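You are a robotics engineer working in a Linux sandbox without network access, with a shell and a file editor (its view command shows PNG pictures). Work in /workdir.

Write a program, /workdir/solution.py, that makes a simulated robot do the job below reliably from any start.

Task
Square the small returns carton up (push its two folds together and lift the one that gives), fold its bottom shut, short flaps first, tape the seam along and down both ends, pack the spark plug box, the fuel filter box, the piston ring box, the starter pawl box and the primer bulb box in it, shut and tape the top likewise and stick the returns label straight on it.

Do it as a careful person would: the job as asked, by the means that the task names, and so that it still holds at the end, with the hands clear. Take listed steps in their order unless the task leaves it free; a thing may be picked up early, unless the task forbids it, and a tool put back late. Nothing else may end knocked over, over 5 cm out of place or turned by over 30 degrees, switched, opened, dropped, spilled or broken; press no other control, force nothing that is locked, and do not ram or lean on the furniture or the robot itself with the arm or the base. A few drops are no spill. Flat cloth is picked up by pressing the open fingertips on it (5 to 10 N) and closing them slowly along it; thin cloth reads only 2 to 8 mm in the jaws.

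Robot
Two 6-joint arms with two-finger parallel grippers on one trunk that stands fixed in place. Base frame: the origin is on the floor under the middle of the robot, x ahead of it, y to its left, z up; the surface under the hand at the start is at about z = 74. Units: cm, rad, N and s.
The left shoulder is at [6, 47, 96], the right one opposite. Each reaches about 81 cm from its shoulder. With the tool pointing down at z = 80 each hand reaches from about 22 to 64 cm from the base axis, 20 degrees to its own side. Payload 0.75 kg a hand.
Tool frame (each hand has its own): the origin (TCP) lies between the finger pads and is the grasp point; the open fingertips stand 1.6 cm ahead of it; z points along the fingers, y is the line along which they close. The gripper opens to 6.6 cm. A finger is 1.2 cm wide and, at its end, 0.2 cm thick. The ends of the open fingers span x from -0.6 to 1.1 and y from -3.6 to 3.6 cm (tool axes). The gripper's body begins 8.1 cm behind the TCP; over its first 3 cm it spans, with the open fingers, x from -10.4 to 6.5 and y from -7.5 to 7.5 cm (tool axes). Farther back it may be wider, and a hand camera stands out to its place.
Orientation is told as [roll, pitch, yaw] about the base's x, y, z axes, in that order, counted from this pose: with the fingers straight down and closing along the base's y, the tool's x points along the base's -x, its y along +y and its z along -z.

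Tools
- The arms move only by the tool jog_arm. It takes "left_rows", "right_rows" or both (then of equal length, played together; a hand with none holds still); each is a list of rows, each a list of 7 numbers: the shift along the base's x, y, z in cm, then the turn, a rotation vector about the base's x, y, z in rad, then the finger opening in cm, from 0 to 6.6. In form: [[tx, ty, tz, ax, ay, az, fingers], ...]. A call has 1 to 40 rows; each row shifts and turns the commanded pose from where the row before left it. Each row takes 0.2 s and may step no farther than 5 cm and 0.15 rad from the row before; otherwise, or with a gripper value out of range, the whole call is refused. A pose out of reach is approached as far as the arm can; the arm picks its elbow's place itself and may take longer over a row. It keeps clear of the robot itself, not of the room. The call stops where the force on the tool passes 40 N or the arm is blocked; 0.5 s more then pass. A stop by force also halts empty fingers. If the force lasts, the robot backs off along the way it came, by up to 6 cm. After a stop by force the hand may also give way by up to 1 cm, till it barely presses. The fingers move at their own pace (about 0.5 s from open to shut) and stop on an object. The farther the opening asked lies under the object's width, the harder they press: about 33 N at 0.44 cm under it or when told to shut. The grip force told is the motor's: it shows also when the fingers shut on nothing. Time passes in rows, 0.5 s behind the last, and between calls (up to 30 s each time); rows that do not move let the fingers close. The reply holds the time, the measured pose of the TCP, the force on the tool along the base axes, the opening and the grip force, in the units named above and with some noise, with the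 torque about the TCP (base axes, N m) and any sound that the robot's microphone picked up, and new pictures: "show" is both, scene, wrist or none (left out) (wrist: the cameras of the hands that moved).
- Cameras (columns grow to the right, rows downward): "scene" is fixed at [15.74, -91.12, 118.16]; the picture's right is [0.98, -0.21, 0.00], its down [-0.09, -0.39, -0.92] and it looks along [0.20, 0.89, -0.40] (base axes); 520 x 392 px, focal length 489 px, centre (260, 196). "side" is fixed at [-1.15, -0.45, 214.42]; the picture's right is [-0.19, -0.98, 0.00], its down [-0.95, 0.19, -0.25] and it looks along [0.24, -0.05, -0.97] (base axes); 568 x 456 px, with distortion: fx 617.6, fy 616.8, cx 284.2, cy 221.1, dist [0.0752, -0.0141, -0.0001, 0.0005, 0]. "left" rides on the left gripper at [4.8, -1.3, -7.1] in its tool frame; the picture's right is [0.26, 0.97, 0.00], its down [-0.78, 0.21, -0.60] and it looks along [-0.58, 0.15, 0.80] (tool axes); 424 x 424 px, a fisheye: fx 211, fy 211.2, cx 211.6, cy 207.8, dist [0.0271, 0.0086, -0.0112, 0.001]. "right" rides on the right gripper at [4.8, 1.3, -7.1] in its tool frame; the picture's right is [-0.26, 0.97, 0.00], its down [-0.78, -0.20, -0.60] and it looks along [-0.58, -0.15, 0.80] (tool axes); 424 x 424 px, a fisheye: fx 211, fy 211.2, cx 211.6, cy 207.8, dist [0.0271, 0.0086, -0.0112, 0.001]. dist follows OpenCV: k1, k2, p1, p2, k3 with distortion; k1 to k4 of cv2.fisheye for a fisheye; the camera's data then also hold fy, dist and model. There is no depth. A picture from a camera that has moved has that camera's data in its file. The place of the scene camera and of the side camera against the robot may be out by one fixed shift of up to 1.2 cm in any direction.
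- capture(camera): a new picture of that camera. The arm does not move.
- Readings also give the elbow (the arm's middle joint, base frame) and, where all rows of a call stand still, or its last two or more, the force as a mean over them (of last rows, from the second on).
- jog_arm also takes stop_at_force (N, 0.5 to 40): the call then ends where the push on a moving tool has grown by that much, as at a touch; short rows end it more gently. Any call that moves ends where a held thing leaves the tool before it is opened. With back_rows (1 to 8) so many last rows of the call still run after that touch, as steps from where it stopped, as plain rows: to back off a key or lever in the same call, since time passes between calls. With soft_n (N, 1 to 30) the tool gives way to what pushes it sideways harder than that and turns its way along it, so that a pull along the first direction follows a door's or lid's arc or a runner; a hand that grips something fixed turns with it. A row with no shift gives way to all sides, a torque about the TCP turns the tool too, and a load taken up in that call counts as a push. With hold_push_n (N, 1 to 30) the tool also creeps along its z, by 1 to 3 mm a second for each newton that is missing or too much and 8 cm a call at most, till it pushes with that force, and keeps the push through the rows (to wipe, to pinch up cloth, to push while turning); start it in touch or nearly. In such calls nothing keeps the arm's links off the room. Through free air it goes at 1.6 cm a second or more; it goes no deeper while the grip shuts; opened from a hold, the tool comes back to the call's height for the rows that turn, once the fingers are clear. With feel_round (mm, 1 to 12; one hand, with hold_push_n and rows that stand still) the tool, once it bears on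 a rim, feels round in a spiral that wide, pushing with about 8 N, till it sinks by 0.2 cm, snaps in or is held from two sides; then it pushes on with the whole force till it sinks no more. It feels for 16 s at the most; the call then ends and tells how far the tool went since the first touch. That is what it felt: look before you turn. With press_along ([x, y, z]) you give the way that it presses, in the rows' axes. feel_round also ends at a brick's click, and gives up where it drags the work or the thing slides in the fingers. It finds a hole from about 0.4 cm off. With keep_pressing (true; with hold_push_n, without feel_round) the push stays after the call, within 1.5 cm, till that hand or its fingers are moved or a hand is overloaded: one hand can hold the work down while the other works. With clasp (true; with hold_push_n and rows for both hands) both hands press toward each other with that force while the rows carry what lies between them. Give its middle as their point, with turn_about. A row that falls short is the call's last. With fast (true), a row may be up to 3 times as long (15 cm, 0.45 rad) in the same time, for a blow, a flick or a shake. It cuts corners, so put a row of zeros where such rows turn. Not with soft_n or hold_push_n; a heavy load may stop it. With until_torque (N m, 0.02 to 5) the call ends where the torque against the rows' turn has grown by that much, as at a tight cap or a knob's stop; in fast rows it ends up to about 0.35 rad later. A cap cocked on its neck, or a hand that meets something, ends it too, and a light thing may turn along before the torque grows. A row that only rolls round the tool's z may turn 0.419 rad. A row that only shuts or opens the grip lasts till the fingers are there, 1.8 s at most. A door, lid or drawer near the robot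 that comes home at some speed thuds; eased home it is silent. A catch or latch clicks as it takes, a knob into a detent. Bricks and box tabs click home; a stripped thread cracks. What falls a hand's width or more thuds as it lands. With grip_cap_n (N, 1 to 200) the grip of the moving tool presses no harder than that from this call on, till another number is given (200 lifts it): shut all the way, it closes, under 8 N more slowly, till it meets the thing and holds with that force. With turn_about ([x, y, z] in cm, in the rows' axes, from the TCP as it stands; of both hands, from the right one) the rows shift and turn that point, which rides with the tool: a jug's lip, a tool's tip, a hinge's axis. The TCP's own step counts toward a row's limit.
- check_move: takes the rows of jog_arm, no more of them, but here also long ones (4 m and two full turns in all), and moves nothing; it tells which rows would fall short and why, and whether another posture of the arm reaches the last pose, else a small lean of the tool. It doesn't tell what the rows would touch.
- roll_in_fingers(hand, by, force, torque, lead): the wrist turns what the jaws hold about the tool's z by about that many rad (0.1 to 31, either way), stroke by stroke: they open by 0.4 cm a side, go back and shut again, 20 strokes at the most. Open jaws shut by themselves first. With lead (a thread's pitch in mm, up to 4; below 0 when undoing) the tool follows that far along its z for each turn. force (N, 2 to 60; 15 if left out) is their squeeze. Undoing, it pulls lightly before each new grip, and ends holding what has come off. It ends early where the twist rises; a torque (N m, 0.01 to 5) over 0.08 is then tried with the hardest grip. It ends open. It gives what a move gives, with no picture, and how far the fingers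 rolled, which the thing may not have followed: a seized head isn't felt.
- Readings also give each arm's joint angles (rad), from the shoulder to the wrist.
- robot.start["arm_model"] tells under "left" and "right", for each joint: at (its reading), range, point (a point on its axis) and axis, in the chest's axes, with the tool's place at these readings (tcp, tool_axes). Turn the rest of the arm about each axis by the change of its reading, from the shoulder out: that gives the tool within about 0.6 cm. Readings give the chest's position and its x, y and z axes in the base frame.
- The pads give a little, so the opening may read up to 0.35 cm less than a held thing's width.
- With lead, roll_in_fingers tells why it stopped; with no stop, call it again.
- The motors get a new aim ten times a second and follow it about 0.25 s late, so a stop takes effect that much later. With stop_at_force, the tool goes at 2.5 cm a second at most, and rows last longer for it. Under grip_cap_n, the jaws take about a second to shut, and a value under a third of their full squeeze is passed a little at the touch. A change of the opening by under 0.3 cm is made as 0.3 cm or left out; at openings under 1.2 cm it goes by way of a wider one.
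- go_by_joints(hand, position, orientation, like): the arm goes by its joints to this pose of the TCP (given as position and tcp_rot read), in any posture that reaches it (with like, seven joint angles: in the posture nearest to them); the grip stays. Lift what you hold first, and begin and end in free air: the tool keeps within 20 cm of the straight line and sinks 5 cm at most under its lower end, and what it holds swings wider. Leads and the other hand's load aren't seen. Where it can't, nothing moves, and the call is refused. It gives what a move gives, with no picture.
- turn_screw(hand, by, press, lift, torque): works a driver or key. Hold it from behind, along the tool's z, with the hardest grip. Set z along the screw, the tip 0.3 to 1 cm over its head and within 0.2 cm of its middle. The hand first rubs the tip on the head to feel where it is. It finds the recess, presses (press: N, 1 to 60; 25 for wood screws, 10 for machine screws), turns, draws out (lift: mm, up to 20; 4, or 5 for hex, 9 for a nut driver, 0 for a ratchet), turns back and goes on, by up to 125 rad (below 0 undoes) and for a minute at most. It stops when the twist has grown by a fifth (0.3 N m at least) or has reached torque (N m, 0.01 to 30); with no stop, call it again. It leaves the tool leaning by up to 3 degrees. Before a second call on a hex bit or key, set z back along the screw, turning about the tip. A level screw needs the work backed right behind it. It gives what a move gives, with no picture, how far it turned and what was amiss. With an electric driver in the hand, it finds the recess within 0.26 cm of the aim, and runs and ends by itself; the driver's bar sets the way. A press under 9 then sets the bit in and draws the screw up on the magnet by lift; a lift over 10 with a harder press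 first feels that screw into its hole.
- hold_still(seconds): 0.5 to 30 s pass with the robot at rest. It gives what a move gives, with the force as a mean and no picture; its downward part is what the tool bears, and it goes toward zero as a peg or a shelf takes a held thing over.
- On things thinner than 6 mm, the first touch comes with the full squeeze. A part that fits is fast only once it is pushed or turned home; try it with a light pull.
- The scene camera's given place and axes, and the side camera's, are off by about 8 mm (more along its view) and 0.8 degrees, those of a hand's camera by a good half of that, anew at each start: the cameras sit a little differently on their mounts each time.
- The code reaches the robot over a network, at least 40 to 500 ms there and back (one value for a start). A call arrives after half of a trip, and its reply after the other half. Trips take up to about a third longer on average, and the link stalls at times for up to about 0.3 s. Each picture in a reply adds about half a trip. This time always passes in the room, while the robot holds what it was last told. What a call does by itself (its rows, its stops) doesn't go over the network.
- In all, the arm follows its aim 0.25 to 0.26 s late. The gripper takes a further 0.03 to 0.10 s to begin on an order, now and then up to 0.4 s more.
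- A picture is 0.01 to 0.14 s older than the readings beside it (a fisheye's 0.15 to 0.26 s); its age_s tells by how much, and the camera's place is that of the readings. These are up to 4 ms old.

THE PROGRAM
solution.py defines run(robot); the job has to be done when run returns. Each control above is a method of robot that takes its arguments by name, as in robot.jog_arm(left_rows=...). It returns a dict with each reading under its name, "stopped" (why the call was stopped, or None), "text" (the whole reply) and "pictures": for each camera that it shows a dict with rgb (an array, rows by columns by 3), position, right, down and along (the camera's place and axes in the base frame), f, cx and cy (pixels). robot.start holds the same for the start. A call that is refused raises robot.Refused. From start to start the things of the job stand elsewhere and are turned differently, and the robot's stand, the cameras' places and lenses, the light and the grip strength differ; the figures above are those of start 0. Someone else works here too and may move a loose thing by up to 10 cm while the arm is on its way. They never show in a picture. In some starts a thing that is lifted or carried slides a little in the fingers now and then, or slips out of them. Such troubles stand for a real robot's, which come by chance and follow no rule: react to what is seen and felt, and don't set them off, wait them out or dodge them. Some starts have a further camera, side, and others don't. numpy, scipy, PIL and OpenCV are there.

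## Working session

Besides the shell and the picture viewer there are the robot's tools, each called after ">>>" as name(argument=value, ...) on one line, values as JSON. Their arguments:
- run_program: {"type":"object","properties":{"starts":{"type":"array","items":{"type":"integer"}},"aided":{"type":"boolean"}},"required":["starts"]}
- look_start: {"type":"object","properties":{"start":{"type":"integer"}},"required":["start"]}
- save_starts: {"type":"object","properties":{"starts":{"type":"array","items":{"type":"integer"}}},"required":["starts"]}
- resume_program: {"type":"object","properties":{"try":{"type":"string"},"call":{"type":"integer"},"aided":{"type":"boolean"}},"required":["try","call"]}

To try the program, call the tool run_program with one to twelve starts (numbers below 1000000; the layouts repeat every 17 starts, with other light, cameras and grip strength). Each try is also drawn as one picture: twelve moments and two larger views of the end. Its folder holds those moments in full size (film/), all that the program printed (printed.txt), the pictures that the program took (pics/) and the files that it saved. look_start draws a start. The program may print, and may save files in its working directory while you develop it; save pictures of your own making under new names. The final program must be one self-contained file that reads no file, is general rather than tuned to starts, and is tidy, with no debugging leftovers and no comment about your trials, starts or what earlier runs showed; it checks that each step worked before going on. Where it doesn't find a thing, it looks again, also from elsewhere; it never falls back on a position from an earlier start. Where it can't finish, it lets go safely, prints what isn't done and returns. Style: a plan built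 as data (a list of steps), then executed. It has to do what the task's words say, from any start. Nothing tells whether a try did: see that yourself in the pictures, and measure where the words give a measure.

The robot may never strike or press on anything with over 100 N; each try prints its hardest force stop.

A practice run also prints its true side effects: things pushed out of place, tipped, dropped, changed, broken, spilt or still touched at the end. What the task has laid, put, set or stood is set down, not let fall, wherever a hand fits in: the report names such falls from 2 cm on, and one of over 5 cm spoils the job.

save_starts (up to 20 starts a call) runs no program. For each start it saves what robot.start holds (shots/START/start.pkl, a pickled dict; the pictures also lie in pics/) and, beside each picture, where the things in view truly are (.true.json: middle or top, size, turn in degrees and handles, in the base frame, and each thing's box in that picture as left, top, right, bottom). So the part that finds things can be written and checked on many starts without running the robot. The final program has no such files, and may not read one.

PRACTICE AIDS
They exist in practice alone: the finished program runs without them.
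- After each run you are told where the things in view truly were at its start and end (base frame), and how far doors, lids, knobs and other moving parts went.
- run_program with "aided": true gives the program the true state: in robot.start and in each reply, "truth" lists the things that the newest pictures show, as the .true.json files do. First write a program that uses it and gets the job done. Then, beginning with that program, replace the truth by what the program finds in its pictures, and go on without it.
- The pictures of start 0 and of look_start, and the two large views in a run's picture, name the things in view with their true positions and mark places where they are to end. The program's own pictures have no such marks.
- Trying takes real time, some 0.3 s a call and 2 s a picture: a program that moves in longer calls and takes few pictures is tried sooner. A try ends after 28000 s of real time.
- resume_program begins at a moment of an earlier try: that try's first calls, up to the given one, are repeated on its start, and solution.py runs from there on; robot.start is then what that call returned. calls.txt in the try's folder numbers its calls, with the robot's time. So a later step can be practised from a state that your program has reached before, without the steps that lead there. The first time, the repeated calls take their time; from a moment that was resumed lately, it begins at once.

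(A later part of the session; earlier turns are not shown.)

```bash
cd /workdir && ls && wc -l src/*.py dev/*.py mock.py
```

```text
__pycache__
dev
mk.sh
mock.py
mont.py
pics
runs
shots
solution.py
src
start0
state
t1.py
t10.py
t11.py
t12.py
t13.py
t14.py
t15.py
t16.py
t17.py
t18.py
t2.py
t20.py
t21.py
t3.py
t4.py
t5.py
t6.py
t7.py
t8.py
t9.py
tools_sheet.py
view
zoom.py
    99 src/a_geometry.py
   286 src/b_arms.py
    77 src/c_carton.py
   507 src/e_steps.py
    25 src/f_plan.py
   130 dev/aid.py
   107 dev/base.py
    29 dev/e1.py
    29 dev/e2.py
    32 dev/e3.py
    42 dev/e4.py
    14 dev/e5.py
    22 dev/e6.py
    46 dev/g1.py
    87 dev/g2.py
   146 dev/m1.py
    24 dev/m2.py
    78 dev/matfit.py
   185 dev/motion0.py
    31 dev/truth_eyes.py
    50 dev/util.py
    15 dev/vt.py
    18 dev/x1.py
    38 mock.py
  2117 total
```

```bash
cd /workdir && cat src/a_geometry.py src/b_arms.py
```

```text
import copy
import math
import re

import cv2
import numpy as np
from scipy.optimize import least_squares, minimize
from scipy.spatial.transform import Rotation

# ---------------------------------------------------------------- geometry

EX, EY, EZ = np.eye(3)
TABLE, MAT = 74.0, 74.2


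class Failed(Exception):
    """A step could not be done."""


def vec(*values):
    return np.array(values, float)


def norm(v):
    return float(np.linalg.norm(v))


def unit(v):
    return np.asarray(v, float) / norm(v)


def sind(deg):
    return math.sin(math.radians(deg))


def cosd(deg):
    return math.cos(math.radians(deg))


def wrap(deg, period=360):
    return (deg + period / 2) % period - period / 2


def heading(deg):
    return vec(cosd(deg), sind(deg), 0)


def azimuth(v):
    return math.degrees(math.atan2(v[1], v[0]))


def turned(rotvec):
    return Rotation.from_rotvec(rotvec).as_matrix()


def rot(axis, deg):
    return turned(unit(axis) * math.radians(deg))


def rotvec(R):
    return Rotation.from_matrix(R).as_rotvec()


def tool(z, x=None, y=None):
    """Tool axes with the fingers along z and its x (camera side) or y (closing line) as near as can be to the one given."""
    z = unit(z)
    y = np.cross(z, x) if y is None else np.asarray(y, float)
    y = unit(y - z * (y @ z))
    return np.column_stack([np.cross(y, z), y, z])


def leaning(toward, deg):
    """The direction that points down and by so many degrees toward a level direction."""
    return -EZ * cosd(deg) + toward * sind(deg)


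def between(a, b, t):
    return a[0] + (b[0] - a[0]) * t, turned(rotvec(b[1] @ a[1].T) * t) @ a[1]


class Solid:
    """A box with its middle, its axes (columns) and its size."""

    def __init__(self, middle, axes, size):
        self.p, self.R, self.half = np.asarray(middle, float), np.asarray(axes, float), np.asarray(size, float) / 2

    def distance(self, points):
        d = np.abs((points - self.p) @ self.R) - self.half
        return np.linalg.norm(np.maximum(d, 0), axis=-1) + np.minimum(d.max(-1), 0)

    def hides(self, eye, points, short=0.3):
        """Which of the points lie behind this box as seen from the eye."""
        o, d = (eye - self.p) @ self.R, (points - eye) @ self.R
        d = np.where(np.abs(d) < 1e-9, 1e-9, d)
        a, b = (-self.half - o) / d, (self.half - o) / d
        enter, leave = np.minimum(a, b).max(-1), np.maximum(a, b).min(-1)
        return (enter < leave) & (leave > 0) & (enter < 1 - short / np.linalg.norm(d, axis=-1))


# ---------------------------------------------------------------- arms

HANDS = ('left', 'right')
SIDE = {'left': -1, 'right': 1}
OPEN = 6.6
UPPER, BEND, FORE, WRIST = math.hypot(30, 6), math.atan2(6, 30), 30.0, 20.0
LOW = vec(-3.05, -1.80, 0.06, -3.05, -1.82, -3.05)
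HIGH = vec(3.05, 1.21, 3.08, 3.05, 2.18, 3.05)
FRICTION = np.radians([0.16, 0.48, 0.11, 0.17, 0.25, 0.14])  # how far each joint trails its aim
LOADED = np.radians([0, 0.082, 0.082, 0, 0, 0])  # and how much farther for each N m on it
SAG = np.radians([0, 0.188, 0.094, 0.5, 0.4, 0.9])  # how far each N m bends it
TIP = vec(0.3, 0, 1.6)  # the point between the fingertips, from the TCP: every pose below is that of this point
DOWN = np.diag([-1.0, 1.0, -1.0])
EMPTY = 0.0, np.zeros(3)


def about_z(a):
    c, s = math.cos(a), math.sin(a)
    return np.array([[c, -s, 0], [s, c, 0], [0, 0, 1.0]])


def about_y(a):
    c, s = math.cos(a), math.sin(a)
    return np.array([[c, 0, s], [0, 1.0, 0], [-s, 0, c]])


def shoulder(hand):
    return vec(6, -47 * SIDE[hand], 96)


def links(hand, q):
    """Elbow, wrist and tool axes at these joint angles."""
    s = SIDE[hand]
    waist = about_z(s * q[0])
    elbow = shoulder(hand) + UPPER * (waist @ about_y(q[1] + BEND))[:, 2]
    fore = waist @ about_y(q[1] + q[2])
    return elbow, elbow + FORE * fore[:, 2], fore @ about_z(s * q[3]) @ about_y(q[4]) @ about_z(s * q[5])


def forward(hand, q):
    _, wrist, R = links(hand, q)
    return wrist + R @ (TIP + WRIST * EZ), R


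def inverse(hand, p, R, near=None):
    """Joint angles for a pose, and the margin to the nearest limit (below zero: out of reach)."""
    s = SIDE[hand]
    w = p - R @ (TIP + WRIST * EZ) - shoulder(hand)
    spare = (UPPER + FORE - 0.6 - norm(w)) / 10
    d = min(max(norm(w), 5), UPPER + FORE - 0.3)
    waist = math.atan2(w[1], w[0])
    lean = math.atan2(math.hypot(w[0], w[1]), w[2])
    upper = lean - math.acos((UPPER ** 2 + d * d - FORE ** 2) / (2 * UPPER * d)) - BEND
    fore = lean + math.acos((FORE ** 2 + d * d - UPPER ** 2) / (2 * FORE * d))
    M = (about_z(waist) @ about_y(fore)).T @ R
    pitch = math.acos(np.clip(M[2, 2], -1, 1))
    roll, spin = s * math.atan2(M[1, 2], M[0, 2]), s * math.atan2(M[2, 1], -M[2, 0])
    q = vec(s * waist, upper, fore - upper, roll, pitch, spin)
    if near is not None:
        flipped = vec(*q[:3], wrap(roll + math.pi, math.tau), -pitch, wrap(spin + math.pi, math.tau))
        q = min(q, flipped, key=lambda o: np.abs(o - near).sum())
    return q, min(spare, (q - LOW).min(), (HIGH - q).min())


def within_reach(hand, p, R):
    """The pose, with the tool leaned away from its shoulder as far as the arm's length asks."""
    for _ in range(20):
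        w = p - R @ (TIP + WRIST * EZ) - shoulder(hand)
        if norm(w) < 58.5:
            break
        R = turned(unit(np.cross(R[:, 2], w)) * (norm(w) - 58.45) / 22) @ R
    return p, R


def weight_moments(hand, q, load):
    """What the arm's own weight and its load (kg, and where in the hand) do to each joint, in N m."""
    s, top = SIDE[hand], shoulder(hand)
    elbow, wrist, R = links(hand, q)
    level = about_z(s * q[0])[:, 1]
    fore = (wrist - elbow) / FORE
    axes = (s * EZ, level, level, s * fore, rot(fore, s * math.degrees(q[3])) @ level, s * R[:, 2])
    masses = ((0.8, (top + elbow) / 2, 2), (0.85, (elbow + wrist) / 2, 3), (0.9, wrist + R @ vec(-1.5, 0, 9), 6),
              (load[0], wrist + R @ (TIP + WRIST * EZ + load[1]), 6))
    return vec(*(sum(np.cross(at - pivot, -0.098 * mass * EZ) @ axis for mass, at, last in masses if j < last)
                 for j, (pivot, axis) in enumerate(zip((top, top, elbow, elbow, wrist, wrist), axes))))


def hand_points(opening):
    """Points on the outside of a hand, in tool axes from the point between its fingertips."""
    points = []
    for back in (0, 0.7, 1.5, 2.5, 3.5, 4.5, 5.5, 7.3, 9.2):
        half, thick = min(0.6 + 0.37 * back, 3.2), min(0.2 + 0.39 * back, 2.3)
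        points += [(x * half, s * (opening / 2 + y * thick), -back) for x in (-1, 0, 1) for y in (0, 1) for s in (-1, 1)]
    points += [(x * (3.0 - 0.12 * abs(y)) - 0.3, y, z) for x in (-1, 0, 1) for y in np.linspace(-7.7, 7.7, 9) for z in (-9.4, -12.5)]
    points += [(x, y, z) for x, z in ((4, -8.6), (5.4, -8.1), (6.3, -9.3), (5.2, -10.6)) for y in (-2.2, 0, 2.2)]
    points += [(x, y, z) for x, z in ((-5.5, -13), (-7, -12), (-8.6, -11.2), (-10.2, -11.6), (-11.2, -13.8), (-7.5, -16)) for y in (-2.3, 0, 2.3)]
    points += [(x, y, z) for x in (-3, 2.6) for y in (-2.8, 2.8) for z in (-15, -18, -21.6, -24)]
    return np.array(points, float)


def clearance(pose, opening, solids, skip=0):
    """Least distance from a hand at this pose to the solids, leaving out so many cm of the fingers' ends."""
    points = hand_points(opening)
    points = pose[0] + points[-points[:, 2] >= skip] @ pose[1].T
    return min((s.distance(points).min() for s in solids), default=99.0)


class Arm:
    """One arm: its joint offsets, what it was last told, and where it truly is."""

    def __init__(self, hand, reply):
        self.hand = hand
        self.offset = np.zeros(6)
        self.mount = np.zeros(6)
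        self.bias = np.zeros(6)
        self.lead = np.zeros(6)
        self.load = EMPTY
        self.grip = OPEN
        self.read(reply)
        self.rest()
        self.sent = forward(hand, self.joints - SAG * weight_moments(hand, self.joints, EMPTY))

    def read(self, reply):
        hand = self.hand
        R = Rotation.from_euler('xyz', reply[hand + '_tcp_rot']).as_matrix() @ DOWN
        self.told = np.array(reply[hand + '_position'], float) + R @ TIP, R
        self.joints = np.delete(np.array(reply[hand + '_joint angles'], float), 2)
        self.force = np.array(reply[hand + '_contact_force'], float)
        self.opening = reply[hand + '_opening']

    @property
    def pose(self):
        (p, R), (a, A), (b, B) = self.told, forward(self.hand, self.joints), forward(self.hand, self.joints + self.offset)
        return p + b - a, B @ A.T @ R

    @property
    def error(self):
        return self.pose[0] - self.aim[0]

    def rest(self):
        """Take the arm's aim to be where it is, as the robot does after a stop."""
        self.sent, self.aim, self.q = self.told, self.pose, self.joints + self.offset
        self.driven = self.q - self.bias

    def learn(self):
        """In free air, what is left between the aim and the hand is allowed for from now on."""
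        self.bias = self.bias + np.clip(self.joints + self.offset - self.q, -0.03, 0.03)

    def command(self, q):
        """The joint angles to ask for in order to get these true ones, with friction and sag allowed for."""
        self.aim, self.q = forward(self.hand, q), q
        driven, moments = q - self.bias, weight_moments(self.hand, q, self.load)
        band = 0.92 * (FRICTION + LOADED * np.abs(moments))
        self.lead, self.driven = np.clip(self.lead + 12 * (driven - self.driven), -band, band), driven
        return np.clip(driven - self.offset + self.lead - SAG * moments, LOW, HIGH)

    def row_to(self, q, grip):
        """The row that takes the hand to these true joint angles, and whether it gets there."""
        self.grip = grip
        p, R = forward(self.hand, self.command(q))
        tcp = self.sent[0] - self.sent[1] @ TIP
        shift, turn = p - R @ TIP - tcp, rotvec(R @ self.sent[1].T)
        share = min(1, 4.9 / (norm(shift) + 1e-9), 0.148 / (norm(turn) + 1e-9))
        R = turned(turn * share) @ self.sent[1]
        self.sent = tcp + shift * share + R @ TIP, R
        return [round(float(v), 5) for v in (*shift * share, *turn * share, grip)], share == 1


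class Hands:
    """Moves both arms along true poses."""

    def __init__(self, robot):
        self.robot = robot
        self.arms = {hand: Arm(hand, robot.start) for hand in HANDS}
        self.sounds = []

    def __getitem__(self, hand):
        return self.arms[hand]

    def call(self, name, **arguments):
        reply = getattr(self.robot, name)(**arguments)
        if 'left_tcp_rot' in reply:
            for arm in self.arms.values():
                arm.read(reply)
        self.sounds += [word for line in re.findall('heard: (.*)', reply['text']) for word in re.findall('[a-z]+', line)]
        return reply

    def heard(self, sound):
        """Whether this sound has been heard since it was last asked for."""
        heard, self.sounds = sound in self.sounds, [other for other in self.sounds if other != sound]
        return heard

    def play(self, tracks, wait=0, **options):
        """Runs tracks (hand: list of joint angles with an opening, one a row); tells why it stopped, if it did."""
        rows, before = [], {hand: self[hand].q for hand in tracks}
        for k in range(max(map(len, tracks.values()))):
            goal = {hand: track[min(k, len(track) - 1)] for hand, track in tracks.items()}
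            n = max(self.rows_between(hand, before[hand], q, 4.4, 0.13) for hand, (q, _) in goal.items())
            rows += [{hand: (before[hand] + (q - before[hand]) * (i + 1) / n, grip) for hand, (q, grip) in goal.items()} for i in range(n)]
            before = {hand: q for hand, (q, _) in goal.items()}
        rows += rows[-1:] * wait
        while rows:
            part = {hand + '_rows': [] for hand in tracks}
            for _ in range(40):
                steps = {hand: self[hand].row_to(*rows[0][hand]) for hand in tracks}
                for hand, (row, _) in steps.items():
                    part[hand + '_rows'].append(row)
                if all(there for _, there in steps.values()):
                    rows.pop(0)
                if not rows:
                    break
            stopped = self.call('jog_arm', show='none', **part, **options)['stopped']
            if stopped:
                for hand in tracks:
                    self[hand].rest()
                return stopped
        return None

    def by_joints(self, hand, q):
        """The robot's own move by its joints, which may change the arm's posture."""
        joints = self[hand].command(q)
        p, R = self[hand].sent = forward(hand, joints)
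        self.call('go_by_joints', hand=hand, position=(p - R @ TIP).tolist(), orientation=Rotation.from_matrix(R @ DOWN).as_euler('xyz').tolist(),
                  like=np.insert(joints, 2, 0).tolist())

    @staticmethod
    def rows_between(hand, a, b, step, turn):
        poses = [forward(hand, a + (b - a) * t) for t in np.linspace(0, 1, 5)]
        longest = max(max(norm(u[0] - v[0]) / step, norm(rotvec(u[1] @ v[1].T)) / turn) for u, v in zip(poses, poses[1:]))
        return max(1, math.ceil(max(4 * longest, np.abs(b - a).max() / 0.25) - 1e-6))

    def move(self, step=3.0, turn=0.11, wait=0, **goals):
        """Straight lines through the waypoints (position, axes, opening) of each hand; what is left out stays."""
        paths = {hand: goals.pop(hand) for hand in HANDS if hand in goals}
        paths = {hand: path if isinstance(path, list) else [path] for hand, path in paths.items()}
        at = {hand: (*self[hand].aim, self[hand].grip) for hand in paths}
        q = {hand: self[hand].q for hand in paths}
        tracks = {hand: [] for hand in paths}
        for k in range(max(map(len, paths.values()))):
            to = {}
            for hand, path in paths.items():
                point = (*path[min(k, len(path) - 1)], None, None, None)
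                to[hand] = tuple(old if new is None else new for old, new in zip(at[hand], point))
            n = max(1, *(math.ceil(max(norm(to[h][0] - at[h][0]) / step, norm(rotvec(to[h][1] @ at[h][1].T)) / turn) - 1e-6) for h in paths))
            for hand in paths:
                for i in range(n):
                    q[hand] = self.solve(hand, between(at[hand], to[hand], (i + 1) / n), q[hand])
                    tracks[hand].append((q[hand], to[hand][2]))
            at = to
        return self.play(tracks, wait, **goals)

    def follow(self, poses, **options):
        """Both hands through a list of waypoints, each of which names the hands."""
        return self.move(**{hand: [pose[hand] for pose in poses] for hand in poses[0]}, **options)

    def shift(self, step=3.0, **shifts):
        return self.move(step=step, **{hand: (self[hand].aim[0] + shift,) for hand, shift in shifts.items()})

    def solve(self, hand, pose, near):
        q, margin = inverse(hand, *pose, near)
        if margin < -0.15 or np.abs(q - near).max() > 2.0:
            raise Failed('the %s hand cannot get there' % hand)
        return q

    def swing(self, **goals):
        """A move through free air, evenly in all joints."""
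        tracks = {hand: [(inverse(hand, *goal[:2])[0], goal[2] if len(goal) > 2 else self[hand].grip)] for hand, goal in goals.items()}
        stopped = self.play(tracks, 1)
        for hand in goals:
            self[hand].learn()
        return stopped

    def settle(self, tolerance=0.15, **goals):
        """A move that ends in free air, with what the soft joints leave over taken out."""
        hands = [hand for hand in HANDS if hand in goals]
        stopped = self.move(wait=1, **goals)
        for _ in range(3):
            hands = [hand for hand in hands if norm(self[hand].error) > tolerance]
            if stopped or not hands:
                break
            for hand in hands:
                self[hand].learn()
            stopped = self.move(wait=1, **{hand: () for hand in hands})
        return stopped
```

```bash
cd /workdir && cat src/c_carton.py src/f_plan.py dev/truth_eyes.py dev/aid.py
```

```text
# ---------------------------------------------------------------- the carton

LONG, SHORT, BOARD = 22.0, 15.0, 0.35  # inside measures and the board's thickness
HINGE = {'long': 5.03, 'short': 4.68}  # from the middle to the flaps' hinges
FLAP = 7.55
RIM = HINGE['long'] + BOARD / 2
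WALLS = ('front', 'right', 'back', 'left')


class Carton:
    """The carton's middle, its axes (x along the front wall to its left, y from the front wall inward, z from bottom to top),
    the angle between the front and right walls (0 flat, 90 square) and each flap's angle (0 in line with its wall, 90 shut)."""

    def __init__(self, p, R, angle=90.0):
        self.p, self.R, self.angle = p, R, angle
        self.flaps = {(wall, end): 0.0 for wall in WALLS for end in (-1, 1)}

    def wall(self, name):
        """The middle of a wall's inner face, its outward normal, its level direction and its width."""
        long, short = self.R[:, 0], self.R @ vec(-cosd(self.angle), sind(self.angle), 0)
        along, across, width, depth = (long, short, LONG, SHORT) if name in ('front', 'back') else (short, long, SHORT, LONG)
        across = across * (1 if name in ('back', 'left') else -1)
        out = np.cross(self.R[:, 2], along)
        return self.p + across * depth / 2, out * np.sign(out @ across), along, width

    def flap(self, name, end, angle=None):
        """The middle of a flap's hinge, the way from it to the free edge, and the flap's outward normal."""
        middle, out, _, width = self.wall(name)
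        angle = self.flaps[name, end] if angle is None else angle
        up = end * self.R[:, 2]
        hinge = middle + out * BOARD / 2 + up * HINGE['long' if width == LONG else 'short']
        return hinge, up * cosd(angle) - out * sind(angle), out * cosd(angle) + up * sind(angle)

    @property
    def seam(self):
        return unit(self.R[:, 0] * vec(1, 1, 0))

    @property
    def across(self):
        """The level direction square to the seam, away from the robot."""
        return np.cross(self.seam, EZ)

    @property
    def up(self):
        """The end that is uppermost: -1 for the bottom, 1 for the top."""
        return 1 if self.R[2, 2] > 0 else -1

    @property
    def top(self):
        return self.p + RIM * EZ

    def long_wall(self, hand):
        """The long wall on this hand's side."""
        return 'front' if (hand == 'left') == (self.up > 0) else 'back'

    def panels(self):
        solids = {}
        for name in WALLS:
            middle, out, along, width = self.wall(name)
            height = 2 * HINGE['long' if width == LONG else 'short']
            solids[name] = Solid(middle + out * BOARD / 2, np.column_stack([along, self.R[:, 2], out]), (width, height, BOARD))
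            for end in (-1, 1):
                hinge, way, normal = self.flap(name, end)
                solids[name, end] = Solid(hinge + way * FLAP / 2, np.column_stack([along, way, normal]), (width - 0.5, FLAP, BOARD))
        return solids



# ---------------------------------------------------------------- the other things

# The tape gun's axes: toward its nose, toward the side where the tape runs, and up as it lies on the table.
ROLLER, ROLLER_RADIUS, GUN_HALF = vec(14.2, -5.1, 0), 1.15, 2.9
GUN_GRASP, GUN_MASS = vec(-6.5, -1.7, -1.9), 0.45
BOXES = {'spark plug box': (8.8, 2.6, 2.6), 'fuel filter box': (7.5, 3.8, 3.4), 'piston ring box': (5.2, 5.2, 2.0),
         'starter pawl box': (6.4, 4.2, 2.4), 'primer bulb box': (4.2, 4.0, 3.2)}
LABEL, FEEDER_TOP = (11.4, 7.6), 81.5

# ---------------------------------------------------------------- the plan

PLAN = [
    ('get ready', get_ready),
    ('slide', slide_carton),
    ('open', push_folds),
    ('stand', stand_up),
    ('square', square_up),
    ('short1', fold_short_flaps),
    ('swing', swing_round),
    ('long1', fold_long_flaps),
    ('gun1', take_gun),
    ('hold1', hold_seam),
    ('tape1', tape_seam),
    ('back1', return_gun),
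    ('over', turn_over),
    ('spread', spread_flaps),
    *((name, pack_box, name) for name in SLOTS),
    ('short2', fold_short_flaps),
    ('long2', fold_long_flaps),
    ('gun2', take_gun),
    ('hold2', hold_seam),
    ('tape2', tape_seam),
    ('back2', return_gun),
]
class Eyes:
    def __init__(self, hands): self.hands = hands; self.home = None
    def calibrate(self):
        H = self.hands
        H['left'].offset = np.radians([-0.9, .1, -.8, 4.25, -.45, 2.3]); H['left'].mount = vec(*np.radians([.12, -.4, -.07]), -.43, .33, .4)
        H['right'].offset = np.radians([1.3, 0, 0, -3.25, -3.0, 5.05]); H['right'].mount = vec(*np.radians([-.15, -.2, .02]), -.65, -.03, .45)
        for h in HANDS: sent = H[h].sent; H[h].rest(); H[h].sent = sent
        self.mat = vec(MATX, 0.7, MAT)
    def flat_carton(self):
        return self.carton(Carton(vec(MATX + 2, -4, 75), np.column_stack([EY, EZ, EX]), 2))
    def carton(self, c):
        class J: pass
        j = J(); j.hands = self.hands; j.carton = copy.deepcopy(c)
        if MOCK and c.angle < 5 and Log.calls > 3: j.carton.p = vec(MATX - np.interp(MATX, (36, 48), (0.5, 3)), -0.3, 75)
        return true_carton(j, 'scene', 'side')
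    def gun(self):
        prior = self.mat + vec(11.3, -31.8, 2.7), rot(EZ, 10)
        return (true_gun(self, prior[1], 'scene') if self.home else None) or prior
    def held_gun(self, held):
        self.home = True
        q, S = self.hands['right'].pose
        t = true_gun(self, S @ held[1], 'scene')
        if t is None: return held
        held = S.T @ (t[0] + t[1] @ ROLLER - q), S.T @ t[1]
        print('   held', held[0], np.degrees(rotvec(held[1] * vec(1, -1, -1))))
        return held
    def box(self, name):
        if MOCK: t = [t for t in pickle.load(open('/workdir/shots/0/boxes.pkl', 'rb')) if t['name'] == name][0]
        else: peek(self, 'scene', 'side'); t = Log.truth[name]
        return np.array(t['centre'], float), rot(EZ, t['yaw']), BOXES[name]
MATX = float(__import__('os').environ.get('MATX', 42.1))
import pickle, glob, os
np.set_printoptions(precision=1, suppress=True, linewidth=200)
class Log:
    calls = 0; free = False; near = {}; truth = {}; joints = []; loud = True
_call = Hands.call
def call(self, name, **a):
    r = _call(self, name, **a); Log.calls += 1; Log.last = r if 'left_tcp_rot' in r else {**Log.last, **r}
    for t in r.get('truth') or []: Log.truth[t['name'].replace('small returns ', '')] = t
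    if name in ('jog_arm', 'go_by_joints'):
        s = []
        for h in HANDS:
            if h + '_rows' in a or a.get('hand') == h:
                A = self[h]; (p, R), (q, S) = A.aim, A.pose
                s.append('%s%s e%s r%.0f F%s o%.2f' % (h[0], q, q - p, math.degrees(norm(rotvec(S @ R.T))), np.round(A.force).astype(int), A.opening))
        extra = [l for l in r['text'].split('\n') if not l.startswith(('time', 'left_', 'right_', 'chest', 'left joints', 'right joints', 'truth', 'stops so far', 'stopped in'))]
        if Log.loud or r['stopped'] or extra: print('#%d' % Log.calls, ' '.join(s), r['stopped'] or '', ' | '.join(extra)[:200])
    return r
Hands.call = call
_solve = Hands.solve
def solve(self, hand, pose, near):
    q, m = inverse(hand, *pose, near)
    if m < 0 or np.abs(q - near).max() > 0.7: print('WARN', hand, pose[0], 'margin %.2f' % m, near, q)
    return _solve(self, hand, pose, near)
Hands.solve = solve

_swing = Hands.swing
def swing(self, **k):
    Log.free = True; r = _swing(self, **k); Log.free = False; return r
Hands.swing = swing

def peek(job, *cams):
    Log.truth = {}
    for c in cams or ('scene',): job.hands.call('capture', camera=c)
def true_carton(job, *cams):
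    peek(job, *cams); T = Log.truth; c = job.carton
    if MOCK: return c
    ang = [t['now'] if 'back' not in n else 180 - t['now'] for n, t in T.items() if n.endswith(' wall')]
    if ang: c.angle = float(np.mean(ang))
    for w in WALLS:
        for e, en in ((-1, 'bottom'), (1, 'top')):
            t = T.get('carton %s %s flap' % (w, en))
            if t: c.flaps[w, e] = t['now']
    p0, R0 = c.p, c.R
    def res(x):
        c.p, c.R = p0 + x[:3], turned(x[3:]) @ R0; r = list(x * 1e-3); P = c.panels()
        for w in WALLS:
            t = T.get('carton %s wall' % w if w != 'front' else 'carton')
            if t and w != 'front': r += list(P[w].p - t['centre'])
            for e, en in ((-1, 'bottom'), (1, 'top')):
                t = T.get('carton %s %s flap' % (w, en))
                if t: r += list(c.flap(w, e)[0] - t['pivot']) + list(P[w, e].p - t['centre'])
        return r
    r = least_squares(res, np.zeros(6)); res(r.x)
    print('   CARTON#%d' % Log.calls, c.p, 'x az %.1f el %.1f' % (azimuth(c.R[:, 0]), math.degrees(math.asin(c.R[2, 0]))), 'z', np.round(c.R[:, 2] * 100).astype(int), 'angle %.1f' % c.angle,
          ' '.join('%s%s%d' % (w[0], 'bt'[e > 0], a) for (w, e), a in c.flaps.items() if abs(a) > 0.5), 'fit %.2f' % np.abs(r.fun).max(),
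          [(n, {k: v for k, v in t.items() if k not in ('name', 'box')}) for n, t in T.items() if 'tape' in n and 'gun' not in n] or '')
    return c

def key(r): return '%08.2f_%s' % (r['time'], '_'.join('%.0f' % v for v in (*r['left_position'], *r['right_position'])))
MOCK = False
def run(robot):
    Log.last = robot.start
    for t in robot.start.get('truth') or []: Log.truth[t['name'].replace('small returns ', '')] = t
    done = -1
    if robot.start['time'] > 0.5:
        fs = sorted(glob.glob('/workdir/state/*.pkl'), key=lambda f: (f.split('/')[-1][:-4] != key(robot.start), abs(float(f.split('/')[-1][:8]) - robot.start['time']), -os.path.getmtime(f)))
        state, name, Log.calls = pickle.load(open(fs[0], 'rb'))
        print('resumed after', name, fs[0].split('/')[-1], key(robot.start))
        job = Job(robot); thaw(job, state)
        done = [s[0] for s in PLAN].index(name)
    else:
        job = Job(robot)
    Log.hands = job.hands; Log.job = job; Log.sent0 = {h: job.hands[h].sent for h in HANDS}
    for name, step, *args in PLAN[done + 1:]:
        try: step(job, *args)
        except Failed as e: print('FAILED', name, e); return
        if MOCK: print('==', name, {k: round(float(v), 1) for k, v in Log.near.items() if v < 4}); Log.near = {}; continue
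        job.hands.call('hold_still', seconds=0.5)
        print('== %s: call %d t%.0f' % (name, Log.calls, Log.last['time']))
        if name == STOP: pickle.dump((freeze(job), name, Log.calls), open('/workdir/state/%s.pkl' % key(Log.last), 'wb')); return
        pickle.dump((freeze(job), name, Log.calls), open('/workdir/state/%s.pkl' % key(Log.last), 'wb'))
def pack(v):
    if type(v).__name__ in globals() and type(v) is globals()[type(v).__name__] and hasattr(v, '__dict__'):
        return ('@', type(v).__name__, {k: pack(x) for k, x in v.__dict__.items() if k != 'robot'})
    if isinstance(v, dict): return {k: pack(x) for k, x in v.items()}
    if isinstance(v, list): return [pack(x) for x in v]
    return v
def unpack(v):
    if isinstance(v, tuple) and len(v) == 3 and isinstance(v[0], str) and v[0] == '@':
        o = object.__new__(globals()[v[1]]); o.__dict__.update({k: unpack(x) for k, x in v[2].items()}); return o
    if isinstance(v, dict): return {k: unpack(x) for k, x in v.items()}
    if isinstance(v, list): return [unpack(x) for x in v]
    return v
def freeze(job): return pack(job)
def thaw(job, state):
    robot = job.hands.robot; job.__dict__.update(unpack(state).__dict__); job.hands.robot = robot; job.eyes.hands = job.hands
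    for a in job.hands.arms.values():
        a.read(robot.start)
        if isinstance(a.bias, tuple):
            a.sent = a.sent[0] + a.bias[0], a.sent[1] @ a.bias[1]; a.bias = np.zeros(6); a.load = EMPTY; a.driven = a.q

def true_gun(job, prior, *cams):
    peek(job, *cams)
    if MOCK: return None
    for c in ('side', 'scene', 'left', 'right'):
        if 'red tape gun' not in Log.truth: job.hands.call('capture', camera=c)
    t = Log.truth.get('red tape gun')
    if not t: print('   no gun in truth'); return None
    c = np.array(t['centre'], float); h = np.array(t['handles'][0], float)
    def res(x):
        G = turned(x) @ prior
        return [*((c + G @ vec(-9.34, -1.70, 0) - h) / 0.05), (math.degrees(math.acos(np.clip(G[2, 2], -1, 1))) - t.get('tilt', 0)) / 0.3,
                wrap(azimuth(G[:, 0]) - t['yaw']) / 0.3 * math.hypot(G[0, 0], G[1, 0]), *(x / 0.5)]
    return c, turned(least_squares(res, vec(0.01, 0.01, 0.01)).x) @ prior

_go = Roller.go
def go(self, *points, **k):
    m = _go(self, *points, **k); job = self.job
    if MOCK: print('#', points[-1], job.hands['right'].q)
    if MOCK or not TRACE: return m
    t = true_gun(job, job.hands['right'].pose[1] @ job.held[1], 'side')
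    tr = t[0] + t[1] @ ROLLER - self.top if t else vec(0, 0, 0)
    print('     cmd', np.array(points[-1]), 'kin %.2f %.2f' % tuple(m), 'true %.2f %.2f lat %.2f' % (tr @ self.seam, tr[2], tr @ np.cross(EZ, self.seam)), np.round(job.hands['right'].joints[3:], 2).tolist())
    if TRACE > 1:
        class J: pass
        j = J(); j.hands = job.hands; j.carton = copy.deepcopy(job.carton); true_carton(j, 'scene', 'side')
    return m
Roller.go = go
TRACE = 1
STOP = 'back1'
```

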